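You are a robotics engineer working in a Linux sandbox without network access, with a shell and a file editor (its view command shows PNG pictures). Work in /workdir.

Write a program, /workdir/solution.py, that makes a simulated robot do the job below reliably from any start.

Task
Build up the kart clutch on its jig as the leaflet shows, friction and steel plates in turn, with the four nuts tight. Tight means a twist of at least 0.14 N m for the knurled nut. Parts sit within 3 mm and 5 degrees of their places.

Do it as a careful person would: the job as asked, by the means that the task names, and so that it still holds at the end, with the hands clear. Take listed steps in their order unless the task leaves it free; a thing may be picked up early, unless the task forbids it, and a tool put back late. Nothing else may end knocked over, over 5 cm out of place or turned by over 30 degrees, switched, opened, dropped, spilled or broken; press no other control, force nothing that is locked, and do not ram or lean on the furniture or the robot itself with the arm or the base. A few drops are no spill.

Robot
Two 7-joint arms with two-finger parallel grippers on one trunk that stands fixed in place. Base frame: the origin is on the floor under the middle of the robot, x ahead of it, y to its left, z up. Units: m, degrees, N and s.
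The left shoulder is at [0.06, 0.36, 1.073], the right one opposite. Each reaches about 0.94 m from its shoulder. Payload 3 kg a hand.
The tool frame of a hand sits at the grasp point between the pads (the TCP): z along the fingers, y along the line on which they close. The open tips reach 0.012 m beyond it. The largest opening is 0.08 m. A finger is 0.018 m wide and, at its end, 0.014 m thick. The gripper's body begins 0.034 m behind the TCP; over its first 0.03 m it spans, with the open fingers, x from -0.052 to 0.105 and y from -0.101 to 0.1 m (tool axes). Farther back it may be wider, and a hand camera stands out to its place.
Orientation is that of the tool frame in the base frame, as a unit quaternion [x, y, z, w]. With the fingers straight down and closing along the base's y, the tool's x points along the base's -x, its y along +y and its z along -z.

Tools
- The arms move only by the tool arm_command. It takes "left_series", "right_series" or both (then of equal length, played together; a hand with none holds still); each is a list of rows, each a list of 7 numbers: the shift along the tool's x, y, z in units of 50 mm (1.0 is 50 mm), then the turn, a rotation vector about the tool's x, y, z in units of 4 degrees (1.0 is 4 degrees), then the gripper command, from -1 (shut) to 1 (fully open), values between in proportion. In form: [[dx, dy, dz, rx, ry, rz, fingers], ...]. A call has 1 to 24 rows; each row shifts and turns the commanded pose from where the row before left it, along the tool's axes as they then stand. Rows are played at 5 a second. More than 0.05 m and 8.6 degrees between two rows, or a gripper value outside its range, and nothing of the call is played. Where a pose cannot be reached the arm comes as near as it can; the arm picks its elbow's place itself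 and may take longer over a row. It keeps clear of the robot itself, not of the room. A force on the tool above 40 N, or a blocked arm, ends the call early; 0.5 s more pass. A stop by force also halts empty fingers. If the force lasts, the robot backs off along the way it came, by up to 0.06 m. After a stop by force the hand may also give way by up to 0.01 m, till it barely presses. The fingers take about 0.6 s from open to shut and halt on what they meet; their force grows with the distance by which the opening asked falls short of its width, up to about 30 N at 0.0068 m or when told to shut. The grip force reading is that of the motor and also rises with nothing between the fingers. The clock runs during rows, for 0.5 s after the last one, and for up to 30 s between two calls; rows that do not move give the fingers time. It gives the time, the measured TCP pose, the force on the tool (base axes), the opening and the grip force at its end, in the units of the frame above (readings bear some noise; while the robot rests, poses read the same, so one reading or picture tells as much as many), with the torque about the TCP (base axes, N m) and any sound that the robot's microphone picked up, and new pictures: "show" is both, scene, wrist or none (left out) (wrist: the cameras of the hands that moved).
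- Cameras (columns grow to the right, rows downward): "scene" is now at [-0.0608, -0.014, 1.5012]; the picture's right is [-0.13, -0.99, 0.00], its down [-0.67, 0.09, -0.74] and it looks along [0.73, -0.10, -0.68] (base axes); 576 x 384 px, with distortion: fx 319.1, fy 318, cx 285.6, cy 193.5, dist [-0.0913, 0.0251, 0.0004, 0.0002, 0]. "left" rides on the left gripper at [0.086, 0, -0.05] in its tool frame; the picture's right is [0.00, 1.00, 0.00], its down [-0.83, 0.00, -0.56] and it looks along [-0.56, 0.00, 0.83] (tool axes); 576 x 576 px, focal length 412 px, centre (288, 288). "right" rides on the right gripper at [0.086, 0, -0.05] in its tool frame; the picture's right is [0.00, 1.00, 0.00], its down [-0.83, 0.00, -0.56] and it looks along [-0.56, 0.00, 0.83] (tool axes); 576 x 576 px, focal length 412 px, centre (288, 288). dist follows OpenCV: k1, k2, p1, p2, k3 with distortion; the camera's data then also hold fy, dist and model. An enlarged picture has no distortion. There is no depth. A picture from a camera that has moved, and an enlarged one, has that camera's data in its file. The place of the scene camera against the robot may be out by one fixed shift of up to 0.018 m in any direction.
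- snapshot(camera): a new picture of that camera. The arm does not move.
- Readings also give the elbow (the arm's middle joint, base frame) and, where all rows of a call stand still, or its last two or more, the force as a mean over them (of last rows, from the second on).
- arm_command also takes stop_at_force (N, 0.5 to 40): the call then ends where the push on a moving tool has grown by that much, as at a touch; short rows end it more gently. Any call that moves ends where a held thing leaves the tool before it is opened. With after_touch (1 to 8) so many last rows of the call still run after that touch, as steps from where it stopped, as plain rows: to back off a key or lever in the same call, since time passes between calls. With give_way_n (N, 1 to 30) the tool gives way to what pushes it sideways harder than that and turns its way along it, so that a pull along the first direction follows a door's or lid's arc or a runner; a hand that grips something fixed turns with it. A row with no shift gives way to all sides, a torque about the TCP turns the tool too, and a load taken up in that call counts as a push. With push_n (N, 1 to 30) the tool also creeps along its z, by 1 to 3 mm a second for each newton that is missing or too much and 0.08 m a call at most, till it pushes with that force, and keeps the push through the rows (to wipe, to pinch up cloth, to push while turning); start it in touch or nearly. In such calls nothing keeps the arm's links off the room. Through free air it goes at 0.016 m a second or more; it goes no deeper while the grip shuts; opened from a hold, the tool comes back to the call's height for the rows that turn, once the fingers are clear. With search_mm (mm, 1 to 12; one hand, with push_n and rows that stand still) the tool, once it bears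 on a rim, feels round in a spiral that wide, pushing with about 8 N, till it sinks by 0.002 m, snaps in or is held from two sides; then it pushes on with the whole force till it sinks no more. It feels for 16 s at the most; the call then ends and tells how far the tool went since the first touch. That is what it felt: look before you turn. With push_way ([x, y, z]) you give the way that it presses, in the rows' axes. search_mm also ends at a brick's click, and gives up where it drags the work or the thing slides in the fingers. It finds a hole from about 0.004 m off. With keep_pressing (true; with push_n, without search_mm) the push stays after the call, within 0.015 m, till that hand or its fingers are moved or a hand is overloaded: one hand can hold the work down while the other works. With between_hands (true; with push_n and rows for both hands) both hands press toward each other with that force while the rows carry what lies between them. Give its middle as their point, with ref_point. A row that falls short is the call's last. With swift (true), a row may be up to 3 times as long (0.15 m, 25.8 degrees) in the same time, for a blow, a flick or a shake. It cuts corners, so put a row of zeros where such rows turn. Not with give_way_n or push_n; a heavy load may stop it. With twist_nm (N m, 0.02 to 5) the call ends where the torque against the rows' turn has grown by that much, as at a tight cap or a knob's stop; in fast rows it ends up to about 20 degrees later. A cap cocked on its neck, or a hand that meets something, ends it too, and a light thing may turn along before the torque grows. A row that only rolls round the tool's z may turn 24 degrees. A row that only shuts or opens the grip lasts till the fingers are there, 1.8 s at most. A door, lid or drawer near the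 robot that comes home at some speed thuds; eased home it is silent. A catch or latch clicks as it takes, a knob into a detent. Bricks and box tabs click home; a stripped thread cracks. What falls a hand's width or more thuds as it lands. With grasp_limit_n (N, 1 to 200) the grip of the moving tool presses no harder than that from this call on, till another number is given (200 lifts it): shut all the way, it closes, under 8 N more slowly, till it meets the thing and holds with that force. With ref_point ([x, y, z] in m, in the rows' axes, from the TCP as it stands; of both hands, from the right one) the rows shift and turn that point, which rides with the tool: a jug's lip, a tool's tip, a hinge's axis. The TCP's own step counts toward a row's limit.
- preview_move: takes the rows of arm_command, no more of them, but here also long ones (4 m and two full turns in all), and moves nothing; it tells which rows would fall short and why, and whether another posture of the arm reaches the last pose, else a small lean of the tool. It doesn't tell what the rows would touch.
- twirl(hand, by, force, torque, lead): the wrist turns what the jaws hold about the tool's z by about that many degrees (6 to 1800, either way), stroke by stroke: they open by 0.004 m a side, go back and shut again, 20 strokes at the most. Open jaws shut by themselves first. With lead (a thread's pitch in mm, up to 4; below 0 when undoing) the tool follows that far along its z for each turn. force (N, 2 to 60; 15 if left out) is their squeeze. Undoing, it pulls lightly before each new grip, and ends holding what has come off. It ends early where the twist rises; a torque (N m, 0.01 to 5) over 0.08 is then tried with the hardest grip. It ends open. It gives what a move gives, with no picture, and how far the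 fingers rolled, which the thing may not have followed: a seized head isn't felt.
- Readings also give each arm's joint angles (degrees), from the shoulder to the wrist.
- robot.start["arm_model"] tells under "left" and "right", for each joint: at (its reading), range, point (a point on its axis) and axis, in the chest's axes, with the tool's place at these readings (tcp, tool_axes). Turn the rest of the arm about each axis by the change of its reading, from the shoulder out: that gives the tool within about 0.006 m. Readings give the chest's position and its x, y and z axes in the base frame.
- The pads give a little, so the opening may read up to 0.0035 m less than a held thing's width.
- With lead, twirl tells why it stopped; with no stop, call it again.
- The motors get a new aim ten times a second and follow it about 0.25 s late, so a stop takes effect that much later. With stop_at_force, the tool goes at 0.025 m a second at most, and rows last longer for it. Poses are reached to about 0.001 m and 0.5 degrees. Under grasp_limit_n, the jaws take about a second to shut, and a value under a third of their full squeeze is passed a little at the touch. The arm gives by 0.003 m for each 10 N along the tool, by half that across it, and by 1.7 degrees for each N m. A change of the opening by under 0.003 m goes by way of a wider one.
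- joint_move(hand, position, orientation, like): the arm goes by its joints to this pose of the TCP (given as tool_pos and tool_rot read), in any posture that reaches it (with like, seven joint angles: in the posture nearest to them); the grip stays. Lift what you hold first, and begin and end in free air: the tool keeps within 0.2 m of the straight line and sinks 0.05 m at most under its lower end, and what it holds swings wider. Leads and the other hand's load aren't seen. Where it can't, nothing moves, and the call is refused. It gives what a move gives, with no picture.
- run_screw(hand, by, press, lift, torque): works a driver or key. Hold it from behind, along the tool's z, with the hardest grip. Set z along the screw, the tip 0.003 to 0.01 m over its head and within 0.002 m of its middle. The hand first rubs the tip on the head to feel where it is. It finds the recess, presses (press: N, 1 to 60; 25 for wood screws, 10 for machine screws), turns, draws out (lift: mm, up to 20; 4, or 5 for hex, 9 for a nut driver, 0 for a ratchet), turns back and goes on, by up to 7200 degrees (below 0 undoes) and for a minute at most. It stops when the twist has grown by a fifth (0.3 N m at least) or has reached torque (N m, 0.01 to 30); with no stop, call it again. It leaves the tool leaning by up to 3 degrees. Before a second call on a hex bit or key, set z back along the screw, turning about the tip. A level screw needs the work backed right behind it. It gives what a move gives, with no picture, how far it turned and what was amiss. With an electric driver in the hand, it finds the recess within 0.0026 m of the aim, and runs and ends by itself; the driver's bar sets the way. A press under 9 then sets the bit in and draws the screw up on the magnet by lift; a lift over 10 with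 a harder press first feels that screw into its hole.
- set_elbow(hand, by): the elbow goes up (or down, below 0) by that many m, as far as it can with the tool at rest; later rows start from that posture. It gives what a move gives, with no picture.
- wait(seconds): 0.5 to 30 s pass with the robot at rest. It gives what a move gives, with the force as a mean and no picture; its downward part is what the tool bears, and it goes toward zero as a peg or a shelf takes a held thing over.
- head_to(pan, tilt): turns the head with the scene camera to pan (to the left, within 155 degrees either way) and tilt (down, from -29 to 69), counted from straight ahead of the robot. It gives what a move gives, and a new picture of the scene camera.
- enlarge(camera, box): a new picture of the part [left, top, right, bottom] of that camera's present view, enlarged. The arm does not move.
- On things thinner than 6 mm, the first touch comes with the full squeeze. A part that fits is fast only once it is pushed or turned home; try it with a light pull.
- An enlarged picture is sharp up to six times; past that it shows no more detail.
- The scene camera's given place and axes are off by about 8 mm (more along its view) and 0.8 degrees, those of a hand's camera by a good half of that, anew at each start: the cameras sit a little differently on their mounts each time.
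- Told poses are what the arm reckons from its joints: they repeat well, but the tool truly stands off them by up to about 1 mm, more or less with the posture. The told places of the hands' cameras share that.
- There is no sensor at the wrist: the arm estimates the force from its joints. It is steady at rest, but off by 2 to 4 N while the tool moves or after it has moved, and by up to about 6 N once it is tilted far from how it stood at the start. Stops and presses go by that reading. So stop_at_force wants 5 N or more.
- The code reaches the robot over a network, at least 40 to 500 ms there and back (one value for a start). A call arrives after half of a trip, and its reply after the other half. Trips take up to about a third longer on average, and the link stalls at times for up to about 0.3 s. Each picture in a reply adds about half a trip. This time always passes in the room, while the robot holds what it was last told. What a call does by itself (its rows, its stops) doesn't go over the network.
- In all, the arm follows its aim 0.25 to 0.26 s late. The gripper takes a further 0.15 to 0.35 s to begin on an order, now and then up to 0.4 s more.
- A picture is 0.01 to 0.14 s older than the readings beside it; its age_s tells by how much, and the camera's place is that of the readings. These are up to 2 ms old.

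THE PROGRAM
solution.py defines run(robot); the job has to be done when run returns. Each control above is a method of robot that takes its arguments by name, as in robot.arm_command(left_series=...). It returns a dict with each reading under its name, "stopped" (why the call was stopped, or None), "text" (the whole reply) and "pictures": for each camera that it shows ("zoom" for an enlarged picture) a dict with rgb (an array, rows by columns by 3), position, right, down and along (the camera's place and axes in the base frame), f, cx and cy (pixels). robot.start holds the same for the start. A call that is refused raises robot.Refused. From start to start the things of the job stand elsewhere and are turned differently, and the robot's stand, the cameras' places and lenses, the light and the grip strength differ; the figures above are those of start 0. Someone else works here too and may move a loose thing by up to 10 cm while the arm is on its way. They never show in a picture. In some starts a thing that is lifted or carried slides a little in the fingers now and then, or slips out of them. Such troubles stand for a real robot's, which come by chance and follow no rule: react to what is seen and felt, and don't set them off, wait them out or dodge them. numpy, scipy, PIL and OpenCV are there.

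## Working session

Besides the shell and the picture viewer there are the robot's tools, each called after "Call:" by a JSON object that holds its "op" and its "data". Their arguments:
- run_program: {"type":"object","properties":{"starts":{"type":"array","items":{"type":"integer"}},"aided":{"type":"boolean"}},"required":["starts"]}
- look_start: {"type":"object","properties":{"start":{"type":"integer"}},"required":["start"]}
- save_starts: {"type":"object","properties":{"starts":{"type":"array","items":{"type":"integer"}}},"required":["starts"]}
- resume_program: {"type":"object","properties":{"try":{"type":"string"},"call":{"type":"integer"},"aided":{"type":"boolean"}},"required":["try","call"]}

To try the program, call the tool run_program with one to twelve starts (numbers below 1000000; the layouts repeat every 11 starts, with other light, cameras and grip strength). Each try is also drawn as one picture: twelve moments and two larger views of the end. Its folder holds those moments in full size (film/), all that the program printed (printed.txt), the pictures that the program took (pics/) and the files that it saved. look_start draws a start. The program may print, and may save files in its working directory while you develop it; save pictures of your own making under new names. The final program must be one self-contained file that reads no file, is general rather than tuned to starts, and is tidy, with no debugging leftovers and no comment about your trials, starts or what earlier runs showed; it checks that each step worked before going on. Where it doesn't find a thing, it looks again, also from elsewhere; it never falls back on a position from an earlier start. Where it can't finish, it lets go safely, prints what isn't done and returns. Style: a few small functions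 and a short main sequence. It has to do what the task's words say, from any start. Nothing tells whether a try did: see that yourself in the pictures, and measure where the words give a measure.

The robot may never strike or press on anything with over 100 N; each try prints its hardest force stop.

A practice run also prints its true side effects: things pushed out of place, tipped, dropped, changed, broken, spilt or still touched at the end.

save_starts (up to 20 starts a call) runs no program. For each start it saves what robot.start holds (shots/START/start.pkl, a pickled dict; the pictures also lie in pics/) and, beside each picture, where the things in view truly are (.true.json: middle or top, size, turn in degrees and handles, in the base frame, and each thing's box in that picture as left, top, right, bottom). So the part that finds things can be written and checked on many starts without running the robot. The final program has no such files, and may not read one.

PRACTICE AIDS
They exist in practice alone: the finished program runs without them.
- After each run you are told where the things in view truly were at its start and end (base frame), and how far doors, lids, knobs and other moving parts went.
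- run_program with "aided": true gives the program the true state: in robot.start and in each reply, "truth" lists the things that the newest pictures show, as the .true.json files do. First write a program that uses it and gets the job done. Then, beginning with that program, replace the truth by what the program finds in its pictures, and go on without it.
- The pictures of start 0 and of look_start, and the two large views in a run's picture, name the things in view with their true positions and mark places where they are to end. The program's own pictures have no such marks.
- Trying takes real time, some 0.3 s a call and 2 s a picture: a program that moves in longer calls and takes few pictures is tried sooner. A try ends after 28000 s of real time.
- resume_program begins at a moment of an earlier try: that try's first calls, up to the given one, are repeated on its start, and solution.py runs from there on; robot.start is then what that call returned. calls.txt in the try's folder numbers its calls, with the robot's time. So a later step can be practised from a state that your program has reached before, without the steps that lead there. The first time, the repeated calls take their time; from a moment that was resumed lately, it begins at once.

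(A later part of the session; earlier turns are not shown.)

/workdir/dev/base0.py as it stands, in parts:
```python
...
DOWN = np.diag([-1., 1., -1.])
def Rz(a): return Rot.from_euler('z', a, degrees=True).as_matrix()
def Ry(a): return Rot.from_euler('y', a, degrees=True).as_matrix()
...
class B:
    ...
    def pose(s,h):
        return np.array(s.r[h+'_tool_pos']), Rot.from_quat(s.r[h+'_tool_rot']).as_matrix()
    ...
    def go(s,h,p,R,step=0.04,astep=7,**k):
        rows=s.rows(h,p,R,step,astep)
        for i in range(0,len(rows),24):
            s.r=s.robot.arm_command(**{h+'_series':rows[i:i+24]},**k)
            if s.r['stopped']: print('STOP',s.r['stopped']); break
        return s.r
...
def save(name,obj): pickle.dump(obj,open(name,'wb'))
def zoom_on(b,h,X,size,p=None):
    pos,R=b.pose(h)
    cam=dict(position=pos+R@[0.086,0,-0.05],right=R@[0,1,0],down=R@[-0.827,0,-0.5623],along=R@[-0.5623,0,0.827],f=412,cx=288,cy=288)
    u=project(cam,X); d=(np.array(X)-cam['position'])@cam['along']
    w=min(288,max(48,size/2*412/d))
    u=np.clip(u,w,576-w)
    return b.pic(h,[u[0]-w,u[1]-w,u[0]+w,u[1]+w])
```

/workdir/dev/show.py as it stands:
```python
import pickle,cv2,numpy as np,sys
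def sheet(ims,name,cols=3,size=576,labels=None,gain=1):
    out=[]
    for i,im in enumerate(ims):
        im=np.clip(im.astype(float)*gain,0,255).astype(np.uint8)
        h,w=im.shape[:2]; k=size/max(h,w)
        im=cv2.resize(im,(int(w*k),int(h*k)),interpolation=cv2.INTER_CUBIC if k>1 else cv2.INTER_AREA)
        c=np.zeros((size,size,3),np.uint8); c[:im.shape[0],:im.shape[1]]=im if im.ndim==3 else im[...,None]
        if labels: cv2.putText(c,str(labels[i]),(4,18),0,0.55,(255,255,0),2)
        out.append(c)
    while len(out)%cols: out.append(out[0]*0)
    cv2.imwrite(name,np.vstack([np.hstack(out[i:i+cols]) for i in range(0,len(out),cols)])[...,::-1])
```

Call:
{"op": "run_program", "data": {"starts": [0]}}

```text
start 0: the program ran to its end; ended at 76 s after 71 calls; force stops 0; side effects: none; picture: runs/007_start0/film.png
truly, at the start (base frame, m): bronze sleeve middle [0.738, -0.082, 0.749], turned -93.0 degrees; clutch basket middle [0.856, -0.331, 0.763], turned -112.0 degrees; thrust washer middle [0.723, -0.243, 0.75], turned -93.0 degrees; clutch hub middle [0.95, -0.494, 0.77], turned -79.0 degrees; friction plate middle [0.659, 0.035, 0.754], turned -95.0 degrees; steel plate middle [0.688, -0.361, 0.753], turned -80.0 degrees; friction plate middle [0.672, 0.195, 0.754], turned -95.0 degrees; steel plate middle [0.715, -0.519, 0.753], turned -80.0 degrees; friction plate middle [0.83, 0.15, 0.754], turned -79.0 degrees; pusher middle [0.724, -0.129, 0.758], turned -91.0 degrees; release bearing middle [0.717, -0.178, 0.744], turned -101.0 degrees; pressure plate middle [0.862, -0.007, 0.76], turned -79.0 degrees; clutch spring middle [0.667, -0.059, 0.754], turned -96.0 degrees; clutch spring middle [0.68, -0.131, 0.754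], turned -96.0 degrees; clutch spring middle [0.655, -0.199, 0.754], turned -80.0 degrees; clutch spring middle [0.656, -0.252, 0.754], turned -100.0 degrees
truly, at the end (base frame, m): bronze sleeve middle [0.738, -0.082, 0.749], turned -93.0 degrees; clutch basket middle [0.856, -0.331, 0.763], turned -112.0 degrees; thrust washer middle [0.723, -0.243, 0.75], turned -93.0 degrees; clutch hub middle [0.95, -0.494, 0.77], turned -79.0 degrees; friction plate middle [0.659, 0.035, 0.754], turned -95.0 degrees; steel plate middle [0.688, -0.361, 0.753], turned -80.0 degrees; friction plate middle [0.672, 0.195, 0.754], turned -95.0 degrees; steel plate middle [0.715, -0.519, 0.753], turned -80.0 degrees; friction plate middle [0.83, 0.15, 0.754], turned -79.0 degrees; pusher middle [0.724, -0.129, 0.758], turned -91.0 degrees; release bearing middle [0.717, -0.178, 0.744], turned -101.0 degrees; pressure plate middle [0.862, -0.007, 0.76], turned -79.0 degrees; clutch spring middle [0.667, -0.059, 0.754], turned -96.0 degrees; clutch spring middle [0.68, -0.131, 0.754], turned -96.0 degrees; clutch spring middle [0.655, -0.199, 0.754], turned -80.0 degrees; clutch spring middle [0.656, -0.252, 0.754], turned -100.0 degrees
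0 0 [ 0.7735 -0.17    0.8654] [-0.      0.0006  0.0006] [0. 0. 0.] [11.5, 47.6, 4.7, 77.5, -4.2, 55.1, 17.1] [0.0, 1.0, 0.0, 0.0]
0 0 [ 0.7173 -0.17    0.9481] [-0.0004  0.0006  0.0005] [0. 0. 0.] [11.5, 30.7, 5.5, 93.5, -3.4, 55.9, 18.2] [0.0, 1.0, 0.0, 0.0]
0 0 [ 0.8136 -0.17    0.9078] [0.     0.0005 0.    ] [0. 0. 0.] [11.6, 54.1, 4.4, 59.5, -3.8, 66.6, 15.8] [0.0, 1.0, 0.0, 0.0]
0 -15 [ 0.7977 -0.17    0.8872] [-0.0002 -0.0013  0.0039] [-0.015  -2.952   0.1136] [12.0, 68.6, 4.7, 33.7, -1.5, 89.4, 14.4] [0.001, 0.995, 0.0, -0.105]
0 15 [ 0.7067 -0.17    0.8873] [ 0.0002  0.0003 -0.0001] [ 0.1136  0.1816 -0.015 ] [16.5, 29.7, 0.1, 110.1, -9.7, 26.4, 24.8] [0.0, 0.992, -0.001, 0.129]
45 0 [ 0.7733 -0.1967  0.8819] [-0.      0.0007 -0.0004] [ 0.0439 -0.1059 -0.178 ] [3.7, 45.5, 12.4, 79.9, -10.6, 55.7, -26.8] [-0.384, 0.923, 0.0, 0.001]
80 0 [ 0.7935 -0.2071  0.8819] [0.     0.0003 0.0002] [0.0878 0.0737 0.2274] [-0.5, 50.0, 17.8, 73.0, -15.8, 59.4, -60.5] [-0.641, 0.767, -0.001, 0.0]
-45 0 [ 0.7733 -0.1433  0.8819] [-0.      0.0003 -0.0003] [ 0.2556  0.0182 -0.0776] [19.5, 47.9, -3.6, 74.4, 2.9, 58.0, 60.4] [0.382, 0.924, -0.002, -0.001]
-90 0 [ 0.8    -0.1323  0.8819] [ 0.0001 -0.0001  0.0002] [ 0.      0.     -0.1621] [23.6, 55.5, -10.8, 61.5, 9.9, 63.9, 102.7] [0.706, 0.708, 0.0, 0.0]
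-90 -15 [ 0.8    -0.1787  0.9218] [ 0.0002  0.0001 -0.0004] [ 0.0697 -0.1372  0.0909] [13.9, 47.0, -4.5, 71.0, 20.5, 60.9, 91.0] [0.702, 0.701, 0.09, -0.092]
-135 -10 [ 0.8188 -0.1512  0.9138] [-0.0021 -0.0024  0.0009] [ 0.8427  0.5605 -2.8032] [53.2, 82.3, -84.9, 66.2, 90.4, 83.6, 118.8] [0.91, 0.404, 0.083, -0.04]
-170 -20 [ 0.8382 -0.1633  0.9016] [-0.0216  0.0097  0.0131] [ 10.3101  -9.1929 -36.5252] [53.2, 82.3, -84.9, 66.2, 90.4, 83.6, 118.8] [0.91, 0.404, 0.083, -0.04]
-90 0 [ 0.8    -0.0468  0.915 ] [-0.0002 -0.0015 -0.0006] [-0.2429  0.081  -0.081 ] [42.8, 83.6, -82.8, 33.7, 80.5, 91.1, 99.3] [0.707, 0.708, 0.002, 0.001]
-20 0 [ 0.6515 -0.1159  0.9509] [ 0.0004 -0.0001  0.    ] [-0.2853 -0.2987  0.0359] [83.9, 78.0, -91.9, 100.0, 78.0, 89.5, 3.8] [0.175, 0.985, 0.002, 0.003]
```

```bash
cd /workdir; python3 - <<'E'
import sys; sys.path.insert(0,'/workdir/dev')
from show import *
o=pickle.load(open('/workdir/runs/007_start0/cal.pkl','rb'))
sheet([k[0]['rgb'] for k in o],f'/workdir/tmp/s0.png',gain=1.3,size=360,cols=5)
print({k:v for k,v in o[3][0].items() if k!='rgb'}, o[3][1])
E
```

```text
{'position': array([ 0.7242, -0.1712,  0.9582]), 'right': array([3.e-04, 1.e+00, 2.e-04]), 'down': array([ 9.256e-01, -4.000e-04,  3.785e-01]), 'along': array([ 3.785e-01,  1.000e-04, -9.256e-01]), 'f': 638.0, 'cx': 284.9, 'cy': 311.2, 'age_s': 0.041} {'stopped': None, 'text': 'clock: 21.2\nleft_tool_pos: [0.4997, 0.4996, 1.0997]\nleft_tool_rot: [0.001, 1.0, 0.0, 0.0]\nleft_wrist_force: [-1.2, -1.2, 1.3]\nleft_mean force: [-1.19, -1.11, 1.26]\nleft_ft_torque: [0.14, -0.35, -0.13]\nleft_grip_width: 0.08\nleft_gripper_force: 0.1\nleft_joint angles: [-5.3, -16.4, -11.4, 131.8, -3.6, 64.4, -14.8]\nleft_elbow: [0.0471, 0.3751, 1.3991]\nright_tool_pos: [0.7977, -0.171, 0.8909]\nright_tool_rot: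 [0.001, 0.995, 0.0, -0.105]\nright_wrist_force: [-0.1, -0.1, 0.2]\nright_mean force: [0.07, -0.31, 0.08]\nright_ft_torque: [0.07, -0.08, -0.12]\nright_grip_width: 0.08\nright_gripper_force: 0.1\nright_joint angles: [12.0, 68.6, 4.7, 33.7, -1.5, 89.4, 14.4]\nright_elbow: [0.3759, -0.286, 1.1119]\nchest position: [-0.0002, -0.0, 1.0728]\nchest axes: [[1.0, 0.0, 0.0], [0.0, 1.0, 0.0], [0.0, 0.0, 1.0]]\nhead pan, tilt: [-7.7, 42.6]', 'clock': 21.2, 'left_tool_pos': [0.4997, 0.4996, 1.0997], 'left_tool_rot': [0.001, 1.0, 0.0, 0.0], 'left_wrist_force': [-1.2, -1.2, 1.3], 'left_mean force': [-1.19, -1.11, 1.26], 'left_ft_torque': [0.14, -0.35, -0.13], 'left_grip_width': 0.08, 'left_gripper_force': 0.1, 'left_joint angles': [-5.3, -16.4, -11.4, 131.8, -3.6, 64.4, -14.8], 'left_elbow': [0.0471, 0.3751, 1.3991], 'right_tool_pos': [0.7977, -0.171, 0.8909], 'right_tool_rot': [0.001, 0.995, 0.0, -0.105], 'right_wrist_force': [-0.1, -0.1, 0.2], 'right_mean force': [0.07, -0.31, 0.08], 'right_ft_torque': [0.07, -0.08, -0.12], 'right_grip_width': 0.08, 'right_gripper_force': 0.1, 'right_joint angles': [12.0, 68.6, 4.7, 33.7, -1.5, 89.4, 14.4], 'right_elbow': [0.3759, -0.286, 1.1119], 'chest position': [-0.0002, -0.0, 1.0728], 'chest axes': [[1.0, 0.0, 0.0], [0.0, 1.0, 0.0], [0.0, 0.0, 1.0]], 'head pan, tilt': [-7.7, 42.6]}
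```

View /workdir/tmp/s0.png

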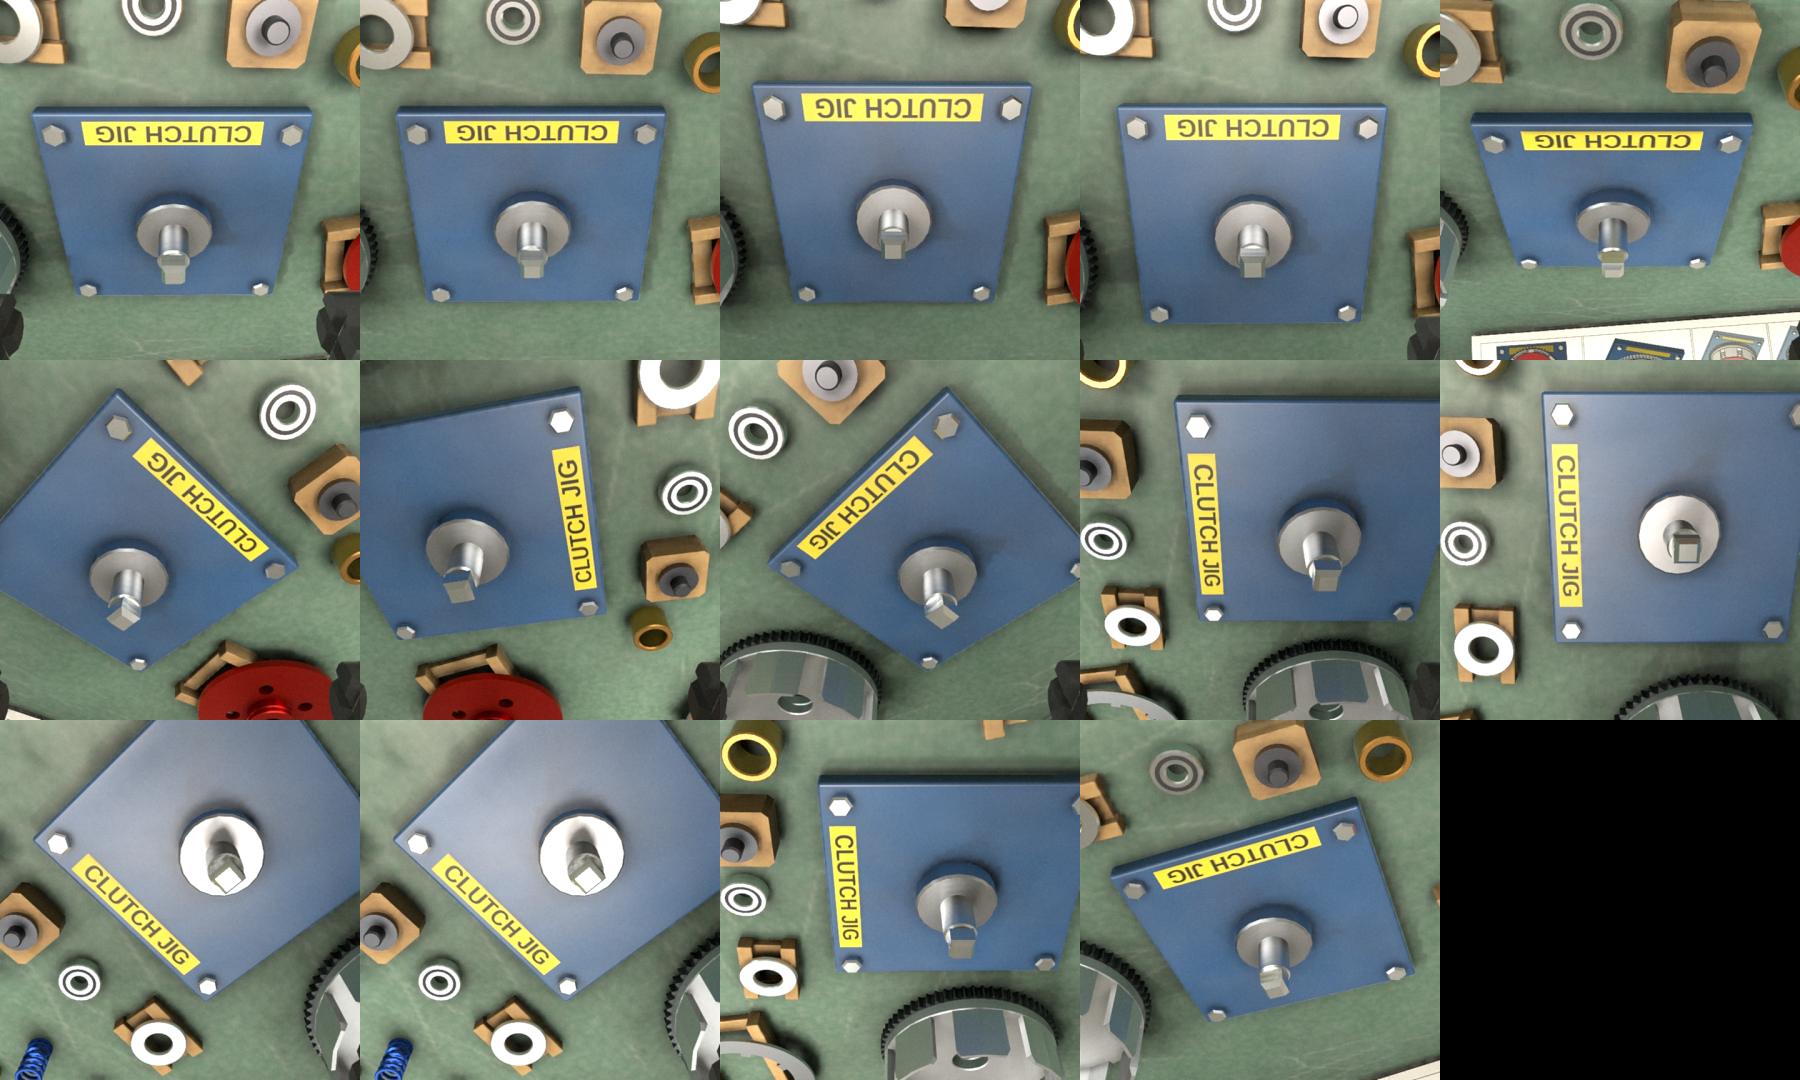

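```bash
cd /workdir; cat > tmp/cal.py <<'E'
import pickle, cv2, numpy as np
from scipy.optimize import least_squares
from scipy.spatial.transform import Rotation as Rot
from scipy.ndimage import map_coordinates
np.set_printoptions(precision=4,suppress=True,linewidth=160)
o=pickle.load(open('runs/007_start0/cal.pkl','rb'))
def label(p):
    im=p['rgb'].astype(np.float32); y=(im[...,0]+im[...,1])/2-im[...,2]
    m=((y>60)&(im[...,1]>0.85*im[...,0])).astype(np.uint8)
    cs,_=cv2.findContours(m,cv2.RETR_EXTERNAL,cv2.CHAIN_APPROX_NONE); c=max(cs,key=cv2.contourArea)
    q=cv2.approxPolyDP(cv2.convexHull(c),6,True).reshape(-1,2).astype(float)
    assert len(q)==4
    g=cv2.GaussianBlur(im.mean(2),(0,0),0.7)
    L=[]
    for i in range(4):
        a,b=q[i],q[(i+1)%4]; t=(b-a)/np.linalg.norm(b-a); n=np.array([-t[1],t[0]])
        P=a+(b-a)*np.linspace(.15,.85,40)[:,None]; s=np.arange(-3,3.01,.25)
        Q=P[:,None]+s[:,None]*n
        v=map_coordinates(g,[Q[...,1],Q[...,0]],order=3)
        d=np.abs(np.gradient(v,axis=1)); d=np.maximum(d-0.5*d.max(1,keepdims=True),0)
        E=P+((d*s).sum(1)/d.sum(1))[:,None]*n
        vx,vy,x0,y0=cv2.fitLine(E.astype(np.float32),cv2.DIST_HUBER,0,.01,.01).ravel()
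        L.append(np.cross([x0,y0,1],[x0+vx,y0+vy,1]))
    C=np.array([np.cross(L[i-1],L[i]) for i in range(4)]); return C[:,:2]/C[:,2:]
def axes(p): return np.array([p['right'],p['down'],p['along']]).T
obs=[]
for p,r in o:
    try: C=label(p)
    except AssertionError: print('fail'); continue
    d=np.c_[(C-[p['cx'],p['cy']])/p['f'],np.ones(4)]@axes(p).T
    W=p['position']+d*((0.75-p['position'][2])/d[:,2:]); W-=W.mean(0)
    k=np.argsort((W[:,0]>0)*2+(W[:,1]>0)); obs.append((p,C[k]))
def res(x,obs,half=0.5):
    out=[]
    for p,C in obs:
        A=axes(p); pos=p['position']+A@x[:3]; A=A@Rot.from_rotvec(x[3:6]).as_matrix()
        X=x[6:9]+np.array([[-1,-1,0],[-1,1,0],[1,-1,0],[1,1,0]])*[x[10]/2,x[11]/2,0]@Rot.from_euler('z',x[9]).as_matrix().T
        d=(X-pos)@A
        out.append(((d[:,:2]/d[:,2:]*p['f']*(1+x[12])+[p['cx'],p['cy']]-half-C)*d[:,2:]/p['f']*1000).ravel())
    return np.array(out)
for name,ob in (('all',obs),('10',obs[:10]),('odd',[obs[i] for i in (0,2,4,6,8)])):
  for fw in (1e3,0):
    s=least_squares(lambda x:np.r_[res(x,ob).ravel(),x[12]*fw],[0,0,0,0,0,0,.78,-.17,.75,0,.012,.08,0],x_scale=1e-3)
    x=s.x; print(name,x[:3]*1e3,np.degrees(x[3:6]),x[6:],np.sqrt((s.fun**2).mean()))
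    if fw and name!='odd': print(res(x,obs).round(2))
E
python3 tmp/cal.py
```

```text
all [1.7237 1.6543 4.0303] [-0.805   0.6103  0.2033] [ 0.776  -0.1699  0.7514 -0.0003  0.0132  0.0902 -0.    ] 0.27828321879546386
[[ 0.02  0.26 -0.03  0.04 -0.    0.24 -0.08 -0.01]
 [ 0.03  0.06  0.09 -0.09  0.08 -0.01  0.11 -0.19]
 [ 0.04  0.15 -0.04  0.09 -0.27  0.07 -0.04  0.1 ]
 [ 0.03 -0.07  0.06 -0.16  0.08 -0.16  0.07 -0.12]
 [-0.32 -1.67 -0.07  0.52  0.07  0.08 -0.04  0.06]
 [-0.    0.04 -0.14 -0.12 -0.58  0.62  0.19 -0.33]
 [ 0.25  0.04  0.16 -0.26  0.31  0.15  0.3  -0.24]
 [ 0.04  0.17  0.33 -0.12 -0.07  0.11 -0.3   0.37]
 [ 0.12 -0.02  0.07  0.03  0.05 -0.04  0.1   0.1 ]
 [ 0.09  0.07  0.02  0.09  0.08 -0.04  0.05  0.1 ]
 [-0.09 -0.15 -0.21 -0.14 -0.13 -0.1  -0.05 -0.19]
 [ 0.53  0.45 -0.23 -0.13 -0.53 -0.46 -0.06 -0.23]
 [-0.05  0.05 -0.12  0.22 -0.13 -0.07 -0.18  0.15]
 [ 0.85  0.01  0.27  0.08 -0.94  0.31  0.19  0.29]]
all [1.6174 1.9496 5.9601] [-0.75    0.6446  0.2127] [ 0.776  -0.1698  0.7515 -0.0004  0.0132  0.0904 -0.0108] 0.27151559286300136
10 [1.6013 2.2524 4.42  ] [-0.665   0.6609  0.2319] [ 0.7761 -0.1698  0.7515 -0.0006  0.0131  0.0901 -0.    ] 0.24642815407135926
[[ 0.05  0.21  0.02 -0.01  0.01  0.18 -0.02 -0.08]
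 [ 0.01  0.28  0.03  0.11  0.05  0.19  0.05 -0.01]
 [ 0.07  0.07 -0.06  0.03 -0.25 -0.05 -0.05 -0.  ]
 [ 0.05 -0.08  0.08 -0.18  0.09 -0.2   0.1  -0.17]
 [-0.3  -1.58 -0.08  0.6   0.08  0.16 -0.05  0.12]
 [-0.02  0.07 -0.19 -0.03 -0.58  0.62  0.17 -0.25]
 [ 0.15  0.07  0.04 -0.12  0.25  0.17  0.22 -0.1 ]
 [ 0.03  0.17  0.39 -0.22 -0.11  0.11 -0.27  0.25]
 [ 0.06 -0.    0.05 -0.13 -0.04 -0.02  0.06 -0.07]
 [ 0.01  0.03 -0.02 -0.02 -0.03 -0.08 -0.03 -0.02]
 [-0.22 -0.12 -0.36 -0.21 -0.28 -0.07 -0.22 -0.25]
 [ 0.4   0.47 -0.37 -0.2  -0.69 -0.43 -0.22 -0.29]
 [-0.15  0.39 -0.17  0.35 -0.26  0.26 -0.26  0.28]
 [ 0.81  0.44  0.24  0.43 -1.01  0.73  0.14  0.62]]
10 [1.591  2.1849 5.3479] [-0.689   0.6678  0.2332] [ 0.7761 -0.1697  0.7515 -0.0007  0.0131  0.0902 -0.0056] 0.24561987144461547
odd [1.4339 2.9702 4.2671] [-0.5641  0.7124  0.2892] [ 0.7762 -0.1697  0.7521  0.0004  0.013   0.0899 -0.    ] 0.2743912942123259
odd [1.4078 2.8324 7.8162] [-0.51    0.7296  0.2891] [ 0.7762 -0.1697  0.7515  0.0006  0.013   0.0899 -0.0156] 0.27166997229645773
```

```bash
cd /workdir; python3 - <<'E'
s=open('tmp/cal.py').read()
a=s.index("    L=[]"); b=s.index("def axes")
s=s[:a]+'''    g=cv2.GaussianBlur(im[...,1]+im[...,0],(0,0),0.7)
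    for rng in (6,3,2):
      L=[]
      for i in range(4):
        a,b=q[i],q[(i+1)%4]; t=(b-a)/np.linalg.norm(b-a); n=np.array([-t[1],t[0]])
        n*=np.sign((q.mean(0)-a)@n)
        P=a+(b-a)*np.linspace(.15,.85,40)[:,None]; s=np.arange(-rng,rng+.01,.25)
        Q=P[:,None]+s[:,None]*n
        v=map_coordinates(g if rng<6 else y,[Q[...,1],Q[...,0]],order=3)
        d=np.gradient(v,axis=1); d=np.maximum(d-0.6*d.max(1,keepdims=True),0)+1e-9
        E=P+((d*s).sum(1)/d.sum(1))[:,None]*n
        vx,vy,x0,y0=cv2.fitLine(E.astype(np.float32),cv2.DIST_HUBER,0,.01,.01).ravel()
        L.append(np.cross([x0,y0,1],[x0+vx,y0+vy,1]))
      C=np.array([np.cross(L[i-1],L[i]) for i in range(4)]); q=C[:,:2]/C[:,2:]
    return q
'''+s[b:]
open('tmp/cal.py','w').write(s)
E
python3 tmp/cal.py
```

```text
all [1.8612 1.4795 4.5348] [-0.7902  0.5828  0.1119] [ 0.7761 -0.1699  0.7509  0.0004  0.0132  0.0902 -0.    ] 0.10901448388989313
[[-0.06  0.17 -0.06  0.04 -0.09  0.13 -0.1   0.06]
 [ 0.02 -0.01  0.13 -0.06  0.05 -0.02  0.11 -0.13]
 [-0.05  0.05  0.06  0.05 -0.03  0.03  0.01  0.12]
 [ 0.02 -0.04  0.07 -0.07  0.03 -0.08  0.05  0.02]
 [-0.01 -0.05  0.02 -0.07  0.01 -0.06 -0.   -0.12]
 [-0.07 -0.05 -0.14 -0.1  -0.09 -0.03 -0.08 -0.16]
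 [ 0.23 -0.03  0.12 -0.23  0.2   0.06  0.21 -0.23]
 [-0.02  0.11 -0.02  0.18 -0.08  0.09 -0.06  0.19]
 [ 0.1  -0.05  0.05 -0.05  0.08 -0.05  0.11  0.02]
 [ 0.12  0.13  0.06  0.14  0.13  0.09  0.17  0.17]
 [-0.08 -0.07 -0.2  -0.14 -0.07 -0.07 -0.11 -0.16]
 [-0.09 -0.06 -0.2  -0.14 -0.1  -0.06 -0.12 -0.2 ]
 [-0.14  0.05 -0.18  0.16 -0.19 -0.05 -0.17  0.1 ]
 [ 0.11  0.15  0.16  0.14  0.08  0.07  0.11  0.09]]
all [1.8159 1.6035 5.349 ] [-0.7671  0.5973  0.1159] [ 0.7761 -0.1699  0.7509  0.0004  0.0132  0.0903 -0.0045] 0.10596341998081887
10 [1.7486 1.8382 4.7947] [-0.7047  0.6377  0.1076] [ 0.7761 -0.1698  0.7509  0.0007  0.0132  0.0901  0.    ] 0.07032371353042009
[[-0.03  0.13 -0.01 -0.01 -0.06  0.1  -0.06  0.02]
 [-0.02  0.12  0.06  0.05  0.01  0.11  0.04 -0.01]
 [ 0.01 -0.01  0.07 -0.01  0.01 -0.04  0.03  0.06]
 [ 0.04 -0.06  0.08 -0.1   0.05 -0.09  0.07 -0.01]
 [ 0.   -0.01  0.01 -0.03  0.01 -0.   -0.02 -0.07]
 [-0.07  0.01 -0.17 -0.02 -0.1   0.03 -0.11 -0.07]
 [ 0.14  0.05  0.02 -0.11  0.13  0.14  0.11 -0.1 ]
 [-0.06  0.07 -0.01  0.07 -0.12  0.06 -0.05  0.09]
 [-0.02 -0.08 -0.03 -0.19 -0.03 -0.08  0.03 -0.12]
 [ 0.    0.06 -0.04  0.01  0.01  0.01  0.06  0.05]
 [-0.28 -0.08 -0.41 -0.2  -0.27 -0.09 -0.31 -0.22]
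 [-0.29 -0.07 -0.41 -0.2  -0.3  -0.08 -0.32 -0.26]
 [-0.33  0.22 -0.33  0.21 -0.37  0.12 -0.32  0.15]
 [ 0.01  0.39  0.06  0.33 -0.03  0.32  0.01  0.29]]
10 [1.7516 1.8571 4.5328] [-0.698   0.6358  0.1073] [ 0.7762 -0.1698  0.7509  0.0008  0.0132  0.0901  0.0016] 0.0701007348535108
odd [1.8681 2.1376 5.3138] [-0.5771  0.6065  0.0899] [ 0.7762 -0.1698  0.7507  0.0009  0.0132  0.09   -0.    ] 0.0587146455563299
odd [1.8667 2.1316 5.4739] [-0.5747  0.6072  0.0899] [ 0.7762 -0.1698  0.7507  0.0009  0.0131  0.09   -0.0007] 0.05868920263616894
```

```bash
cd /workdir; cat > dev/meas.py <<'E'
import pickle, cv2, numpy as np, sys
from scipy.optimize import least_squares, minimize
from scipy.spatial.transform import Rotation as Rot
from scipy.ndimage import map_coordinates, maximum_filter
np.set_printoptions(precision=4,suppress=True,linewidth=160)
CAL0=(np.array([1.75,1.84,4.8])*1e-3,np.radians([-0.70,0.638,0.108]))
class V:
    def __init__(s,p,cal=CAL0,sig=1.0):
        A=np.array([p['right'],p['down'],p['along']]).T
        s.C=p['position']+A@cal[0]; s.A=A@Rot.from_rotvec(cal[1]).as_matrix(); s.f=p['f']; s.c=np.array([p['cx'],p['cy']])-.5; s.rgb=p['rgb']
        g=cv2.GaussianBlur(np.sqrt(s.rgb.astype(np.float32)+5),(0,0),sig)
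        s.gx=cv2.Sobel(g,-1,1,0)/8; s.gy=cv2.Sobel(g,-1,0,1)/8
    def pr(s,X):
        d=(X-s.C)@s.A; return d[...,:2]/d[...,2:]*s.f+s.c
    def ray(s,uv):
        uv=np.array(uv,float); return np.r_[(uv-s.c)/s.f,1]@s.A.T
    def plane(s,uv,z):
        d=s.ray(uv); return s.C+d*(z-s.C[2])/d[2]
    def resp(s,P,T):
        u=s.pr(P); t=s.pr(P+T*1e-4)-u; t/=np.linalg.norm(t,axis=-1,keepdims=True)+1e-12
        sh=u.shape[:-1]; u=u.reshape(-1,2).astype(np.float32); t=t.reshape(-1,2)
        gx=np.stack([map_coordinates(s.gx[...,c],[u[:,1],u[:,0]],order=1) for c in range(3)],-1); gy=np.stack([map_coordinates(s.gy[...,c],[u[:,1],u[:,0]],order=1) for c in range(3)],-1)
        n=np.linalg.norm(gx*t[:,1:]-gy*t[:,:1],axis=1); a=np.linalg.norm(gx*t[:,:1]+gy*t[:,1:],axis=1)
        e=np.maximum(n-a,0)
        return (e/(e+0.3)).reshape(sh)
def tri(vs,uvs):
    M=0;b=0
    for v,uv in zip(vs,uvs):
        d=v.ray(uv); d/=np.linalg.norm(d); Q=np.eye(3)-np.outer(d,d); M=M+Q; b=b+Q@v.C
    X=np.linalg.solve(M,b); return X,[np.linalg.norm(v.pr(X)-uv).round(1) for v,uv in zip(vs,uvs)]
def circ(c,r,z,n=72):
    a=np.linspace(0,2*np.pi,n,endpoint=False); r=np.asarray(r)[...,None]; z=np.asarray(z)[...,None]
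    P=np.stack(np.broadcast_arrays(c[0]+r*np.cos(a),c[1]+r*np.sin(a),z+0*a),-1)
    return P,np.broadcast_to(np.stack([-np.sin(a),np.cos(a),0*a],-1),P.shape)
def hough(vs,c,rs,zs):
    R,Z=np.meshgrid(rs,zs); P,T=circ(c,R,Z)
    return np.mean([v.resp(P,T).mean(-1) for v in vs],0)
def profile(vs,c,r0,z0,rmax,zr,k=14,step=1e-4):
    best=None
    g=np.arange(-8,9)*2.5e-4
    for dz in np.arange(-6,7)*2.5e-4:
      for dr in np.arange(-3,4)*2.5e-4:
        P,T=circ(c,r0+dr,z0+dz,36); D=np.stack(np.meshgrid(g,g,[0]),-1).reshape(-1,1,3)
        s=np.mean([v.resp(P+D,np.broadcast_to(T,(P+D).shape)).mean(-1) for v in vs],0); i=s.argmax()
        if best is None or s[i]>best[0]: best=(s[i],[c[0]+D[i,0,0],c[1]+D[i,0,1],r0+dr,z0+dz])
    f=lambda x:-np.mean([v.resp(*circ(x[:2],x[2],x[3],180)).mean() for v in vs])
    x0=np.array(best[1]); s=minimize(f,x0,method='Nelder-Mead',options=dict(initial_simplex=np.vstack([x0,x0+np.eye(4)*1.5e-4]),xatol=1e-6))
    c=s.x[:2]; print('centre',c,'r,z',s.x[2:]*1e3,round(-s.fun,2))
    rs=np.arange(0.002,rmax,step); zs=np.arange(*zr,step*2); H=hough(vs,c,rs,zs)
    pk=np.argwhere((H==maximum_filter(H,5))); pk=sorted(pk,key=lambda i:-H[tuple(i)])[:k]
    out=sorted([(round(rs[j]*1e3,1),round(zs[i]*1e3-740,1),round(H[i,j],2)) for i,j in pk]); print('  ',[tuple(map(float,o)) for o in out])
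    return c,H
E
cat > tmp/p.py <<'E'
import sys; sys.path.insert(0,'dev')
from meas import *
o=pickle.load(open('runs/005_start0/look.pkl','rb'))
for n,c,r0,z0,rm,zr,st in [('jig',[.83,-.17],.0195,.7585,.025,(.748,.80),1e-4),('sleeve',[.738,-.082],.0118,.7585,.014,(.738,.762),1e-4),('washer',[.723,-.243],.0175,.7525,.02,(.745,.756),1e-4),('bearing',[.717,-.178],.0103,.7485,.015,(.738,.752),1e-4),
   ('pusher',[.724,-.129],.011,.760,.013,(.75,.772),1e-4),('nut',[.592,-.105],.0028,.751,.013,(.738,.755),1e-4),('spring',[.667,-.059],.008,.7685,.01,(.738,.772),1e-4),
   ('fric',[.659,.035],.041,.756,.062,(.75,.76),2e-4),('steel',[.688,-.361],.054,.7545,.056,(.75,.76),2e-4)]:
    print(n); profile([V(o[n,0]),V(o[n,1])],c,r0,z0,rm,zr,step=st,k=10)
E
python3 tmp/p.py
```

```text
jig
centre [ 0.8311 -0.1711] r,z [ 20.3633 760.1666] 0.15
   [(2.6, 41.2, 0.28), (7.3, 44.4, 0.25), (7.6, 44.6, 0.25), (8.0, 50.6, 0.25), (8.2, 32.2, 0.24), (8.3, 45.4, 0.35), (19.6, 31.8, 0.38), (20.2, 26.0, 0.32), (20.5, 29.6, 0.26), (21.4, 24.8, 0.37)]
sleeve
centre [ 0.7385 -0.0814] r,z [ 11.7715 758.0902] 0.75
   [(8.7, 17.4, 0.72), (9.4, 18.2, 0.76), (9.5, 16.6, 0.54), (11.8, 18.0, 0.73), (11.8, 20.4, 0.45), (11.9, 16.8, 0.54), (12.4, 14.2, 0.47), (12.4, 15.4, 0.43), (12.4, 18.6, 0.43), (12.5, 17.4, 0.71)]
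washer
centre [ 0.7235 -0.2424] r,z [ 17.2997 752.2607] 0.78
   [(8.7, 10.0, 0.59), (8.7, 11.4, 0.73), (8.7, 13.0, 0.43), (9.4, 9.2, 0.42), (9.4, 12.4, 0.79), (9.5, 10.8, 0.58), (17.3, 12.2, 0.78), (17.5, 10.8, 0.61), (17.9, 9.8, 0.52), (18.0, 11.6, 0.6)]
bearing
centre [ 0.7177 -0.178 ] r,z [ 10.3348 747.8671] 0.87
   [(5.0, 0.6, 0.49), (5.0, 7.2, 0.63), (5.8, 6.4, 0.51), (5.8, 7.8, 0.76), (8.1, 7.8, 0.86), (10.3, 7.8, 0.85), (10.4, 6.0, 0.49), (12.3, 7.8, 0.77), (12.4, 6.4, 0.56), (13.0, 7.2, 0.5)]
pusher
centre [ 0.7241 -0.1291] r,z [ 10.971  760.4661] 0.69
   [(4.0, 28.6, 0.7), (4.1, 26.6, 0.51), (4.2, 31.0, 0.39), (4.3, 32.0, 0.42), (4.9, 27.6, 0.71), (5.0, 20.6, 0.58), (5.1, 25.0, 0.45), (10.9, 16.4, 0.36), (11.0, 20.4, 0.68), (11.4, 17.0, 0.39)]
nut
centre [ 0.5924 -0.1049] r,z [  2.8757 751.3838] 0.85
   [(2.4, 5.2, 0.28), (2.5, 3.8, 0.28), (2.5, 6.6, 0.3), (2.6, 7.8, 0.27), (2.7, 2.4, 0.26), (2.7, 8.4, 0.27), (2.9, 11.4, 0.85), (3.0, -1.2, 0.24), (10.4, 11.4, 0.31), (11.0, 11.4, 0.28)]
spring
centre [ 0.667  -0.0589] r,z [  8.4223 767.8429] 0.77
   [(5.9, 27.2, 0.59), (6.6, 27.4, 0.64), (6.6, 28.6, 0.65), (6.6, 29.4, 0.53), (6.7, 26.4, 0.54), (7.9, 27.4, 0.6), (7.9, 28.4, 0.71), (8.4, 25.0, 0.57), (8.4, 27.8, 0.77), (8.5, 27.0, 0.6)]
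fric
centre [0.6591 0.0358] r,z [ 40.2502 754.552 ] 0.59
   [(36.2, 18.4, 0.21), (36.4, 15.2, 0.23), (37.8, 14.0, 0.24), (39.0, 19.2, 0.37), (40.2, 12.0, 0.55), (40.2, 14.4, 0.6), (41.4, 10.8, 0.48), (53.4, 18.8, 0.28), (54.8, 14.8, 0.54), (60.6, 14.4, 0.21)]
steel
centre [ 0.6886 -0.3606] r,z [ 54.07   754.3403] 0.51
   [(33.4, 12.0, 0.22), (34.4, 15.6, 0.23), (34.6, 13.2, 0.23), (35.4, 14.8, 0.27), (36.2, 10.0, 0.26), (37.2, 16.4, 0.22), (38.4, 18.0, 0.31), (39.4, 14.4, 0.5), (39.8, 12.0, 0.38), (54.0, 14.4, 0.5)]
```

```bash
cd /workdir; cat > tmp/p.py <<'E'
import sys; sys.path.insert(0,'dev')
from meas import *
o=pickle.load(open('runs/005_start0/look.pkl','rb'))
c=pickle.load(open('runs/007_start0/cal.pkl','rb'))
vs=[V(o['jig',0]),V(o['jig',1])]
def T(n,vs,*uv):
    X,e=tri(vs,uv); print(n,(X*1e3-[0,0,740]).round(1),e); return X
for a,b in [((243,395),(826-576,501)),((313,407),(898-576,510)),((229,460),(811-576,542)),((300,473),(881-576,551)),((234,359),(813-576,464)),((339,378),(919-576,477)),((236,334),(813-576,407)),((339,354),(917-576,420))]: T('sq',vs,a,b)
vs+=[V(c[i][0]) for i in (0,2,6,8,9)]
profile(vs,[.83,-.17],.0193,.760,.025,(.748,.80),k=16)
vs=[V(o['basket',0]),V(o['basket',1])]
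for a,b in [((1364-1152,41),(217,749-576)),((1507-1152,46),(353,753-576)),((1434-1152,35),(286,746-576)),((1375-1152,494),(225,1053-576)),((1473-1152,496),(321,1054-576)),((1376-1152,421),(222,950-576)),((1476-1152,423),(322,951-576)),((1425-1152,425),(273,953-576)),((1369-1152,479),(220,1038-576)),((1355-1152,38),(208,745-576))]:
    X=T('b',vs,a,b); d=X[:2]-[.8565,-.331]; print('    ',(np.hypot(*d)*1e3).round(1),np.degrees(np.arctan2(d[1],d[0])).round(1))
profile(vs,[.856,-.331],.0135,.756,.066,(.738,.79),k=20,step=2e-4)
E
python3 tmp/p.py
```

```text
sq [ 831.3 -174.2   53.7] [np.float64(2.1), np.float64(1.9)]
sq [ 830.7 -166.5   54. ] [np.float64(3.7), np.float64(3.5)]
sq [ 839.5 -173.9   53.4] [np.float64(1.7), np.float64(1.5)]
sq [ 839.1 -166.    53.6] [np.float64(1.7), np.float64(1.5)]
sq [ 828.7 -176.    51.2] [np.float64(0.1), np.float64(0.2)]
sq [ 828.  -164.5   51.4] [np.float64(1.5), np.float64(1.2)]
sq [ 829.4 -175.9   43.5] [np.float64(0.5), np.float64(0.7)]
sq [ 829.  -164.1   43.6] [np.float64(0.7), np.float64(0.5)]
centre [ 0.8353 -0.1697] r,z [ 21.5448 760.6388] 0.58
   [(4.3, 53.4, 0.37), (4.4, 39.0, 0.25), (4.9, 37.4, 0.28), (6.5, 50.6, 0.32), (7.8, 43.4, 0.35), (8.4, 22.2, 0.36), (8.6, 42.2, 0.41), (20.7, 22.4, 0.57), (21.6, 20.6, 0.58), (22.1, 11.8, 0.29), (22.6, 16.0, 0.28), (22.8, 14.6, 0.27), (22.9, 24.6, 0.26), (24.0, 14.0, 0.25), (24.2, 13.2, 0.25), (24.4, 14.0, 0.25)]
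b [ 797.  -344.7   47. ] [np.float64(0.1), np.float64(0.1)]
     61.1 -167.0
b [ 796.9 -316.6   47.3] [np.float64(0.6), np.float64(0.6)]
     61.3 166.4
b [ 795.4 -330.8   47.3] [np.float64(0.9), np.float64(0.9)]
     61.1 179.8
b [ 915.3 -343.7   47.7] [np.float64(1.3), np.float64(1.3)]
     60.1 -12.2
b [ 915.5 -315.6   47.5] [np.float64(0.5), np.float64(0.5)]
     61.0 14.7
b [ 912.1 -345.8   16.4] [np.float64(0.7), np.float64(0.7)]
     57.6 -14.9
b [ 912.2 -313.7   16.2] [np.float64(0.9), np.float64(1.0)]
     58.3 17.3
b [ 913.2 -329.8   16.5] [np.float64(0.2), np.float64(0.2)]
     56.7 1.2
b [ 911.7 -345.4   45.2] [np.float64(1.8), np.float64(1.7)]
     57.1 -14.6
b [ 796.7 -346.6   46.2] [np.float64(0.3), np.float64(0.3)]
     61.8 -165.4
centre [ 0.8565 -0.3305] r,z [ 13.2056 755.4458] 0.78
   [(5.2, 16.4, 0.25), (5.2, 22.4, 0.25), (5.4, 7.6, 0.26), (7.8, 13.2, 0.28), (8.4, 19.6, 0.31), (8.6, 11.2, 0.39), (9.4, 4.4, 0.29), (10.2, 12.0, 0.38), (10.4, 6.4, 0.28), (12.0, 10.4, 0.45), (12.6, 1.2, 0.34), (13.2, 15.6, 0.78), (56.6, 16.0, 0.33), (56.6, 42.8, 0.27), (58.4, 47.2, 0.34), (59.2, 11.6, 0.26), (60.6, 13.2, 0.31), (60.8, 47.2, 0.48), (61.6, 15.2, 0.38), (61.8, 9.6, 0.29)]
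```

```bash
cd /workdir; cat dev/base0.py > solution.py; cat >> solution.py <<'E'
def run(robot):
    b=B(robot); out={}
    def cmd(rows,tag,**k):
        b.r=robot.arm_command(right_series=rows,**k); r=b.r
        print(tag,r['clock'],r['right_tool_pos'],r['right_tool_rot'],r['right_wrist_force'],r.get('right_mean force'),r['right_grip_width'],r['right_gripper_force'],r['stopped'])
        return r
    def w(s):
        b.r=r=robot.wait(seconds=s); print('  wait',r['clock'],r['right_tool_pos'],r['right_tool_rot'],r.get('right_mean force'),r['right_grip_width'],r['right_gripper_force'])
    b.go('left',[0.5,0.5,1.1],DOWN)
    b.go('right',[0.835,-0.17,0.88],DOWN); print(b.pose('right')[0]); w(.5); w(.5)
    for i in range(4): cmd([[0.004,0,0,0,0,0,1]],'x0.2')
    for i in range(4): cmd([[0,0.004,0,0,0,0,1]],'y0.2')
    for i in range(3): cmd([[0,0,0.004,0,0,0,1]],'z0.2')
    cmd([[0,0,0,0,0,0,1]],'zero')
    cmd([[0,0,0.4,0,0,0,1]],'z20'); cmd([[0,0,0,0,0,0,1]],'zero'); w(.5)
    cmd([[0.6,0,0,0,0,0,1]],'x30'); cmd([[0,0,0,0,0,0,1]],'zero'); w(.5)
    cmd([[-0.6,0,0,0,0,0,1]],'x-30'); cmd([[0,0,0,0,0,0,1]],'zero'); w(.5)
    # close looks at the hub and the pressure plate
    b.go('right',[0.80,-0.40,0.90],DOWN)
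    H=[0.95,-0.494,0.765]
    for k,(p,R) in enumerate([([0.87,-0.49,0.88],Ry(-15)@DOWN),([0.82,-0.42,0.86],Rz(-30)@DOWN),([0.80,-0.56,0.88],Rz(30)@DOWN),([0.905,-0.49,0.87],Ry(-25)@Rz(90)@DOWN),([0.905,-0.49,0.87],Ry(-25)@Rz(180)@DOWN)]):
        if k==3: b.go('right',[0.80,-0.49,0.90],Rz(90)@DOWN)
        b.go('right',p,R); out['hub',k]=zoom_on(b,'right',H,0.125); print(b.pose('right')[0])
    b.go('right',[0.75,-0.3,0.95],Rz(90)@DOWN)
    for k,(p,R) in enumerate([([0.76,-0.07,0.86],Rz(40)@DOWN),([0.79,0.0,0.90],Rz(0)@DOWN),([0.66,0.0,0.83],Rz(0)@DOWN)]):
        b.go('right',p,R); out['press',k]=zoom_on(b,'right',[.862,-.007,.76],0.08)
    b.go('right',[0.66,-0.3,0.9],DOWN)
    b.go('right',[0.60,-0.42,0.80],DOWN); out['steel',0]=zoom_on(b,'right',[.688,-.361,.753],0.125)
    b.go('right',[0.72,-0.36,0.90],DOWN); out['steel',1]=zoom_on(b,'right',[.688,-.361,.753],0.125)
    b.go('right',[0.58,-0.42,0.80],DOWN)
    cmd([[0,0,0,0,0,0,-1]],'shut')
    b.g['right']=-1
    b.go('right',[0.58,-0.42,0.76],DOWN); w(.5)
    r=cmd([[0,0,0.02,0,0,0,-1]]*16,'touch',stop_at_force=5); print(r['text']); w(.5)
    cmd([[0,0,0.02,0,0,0,-1]],'z1'); w(.5); cmd([[0,0,0.02,0,0,0,-1]],'z1'); w(.5); cmd([[0,0,0.02,0,0,0,-1]],'z1'); w(.5)
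    cmd([[0,0,-0.02,0,0,0,-1]],'z-1'); w(.5);cmd([[0,0,-0.2,0,0,0,-1]],'z-10'); w(.5)
    r=cmd([[0,0,0.2,0,0,0,-1]]*3,'touchfast',stop_at_force=5); w(.5)
    cmd([[0,0,-0.2,0,0,0,-1]],'z-10'); w(.5)
    r=cmd([[0,0,0,0,0,0,-1]]*15,'push',push_n=6); print(r['text']); w(.5)
    cmd([[0,0,-0.2,0,0,0,-1]],'z-10'); w(.5)
    cmd([[0,0,0,0,0,0,0]],'half'); w(.5); cmd([[0,0,0,0,0,0,0.03]],'half+1.2'); w(.5)
    save('look.pkl',out)
E
```

```text
(no output)
```

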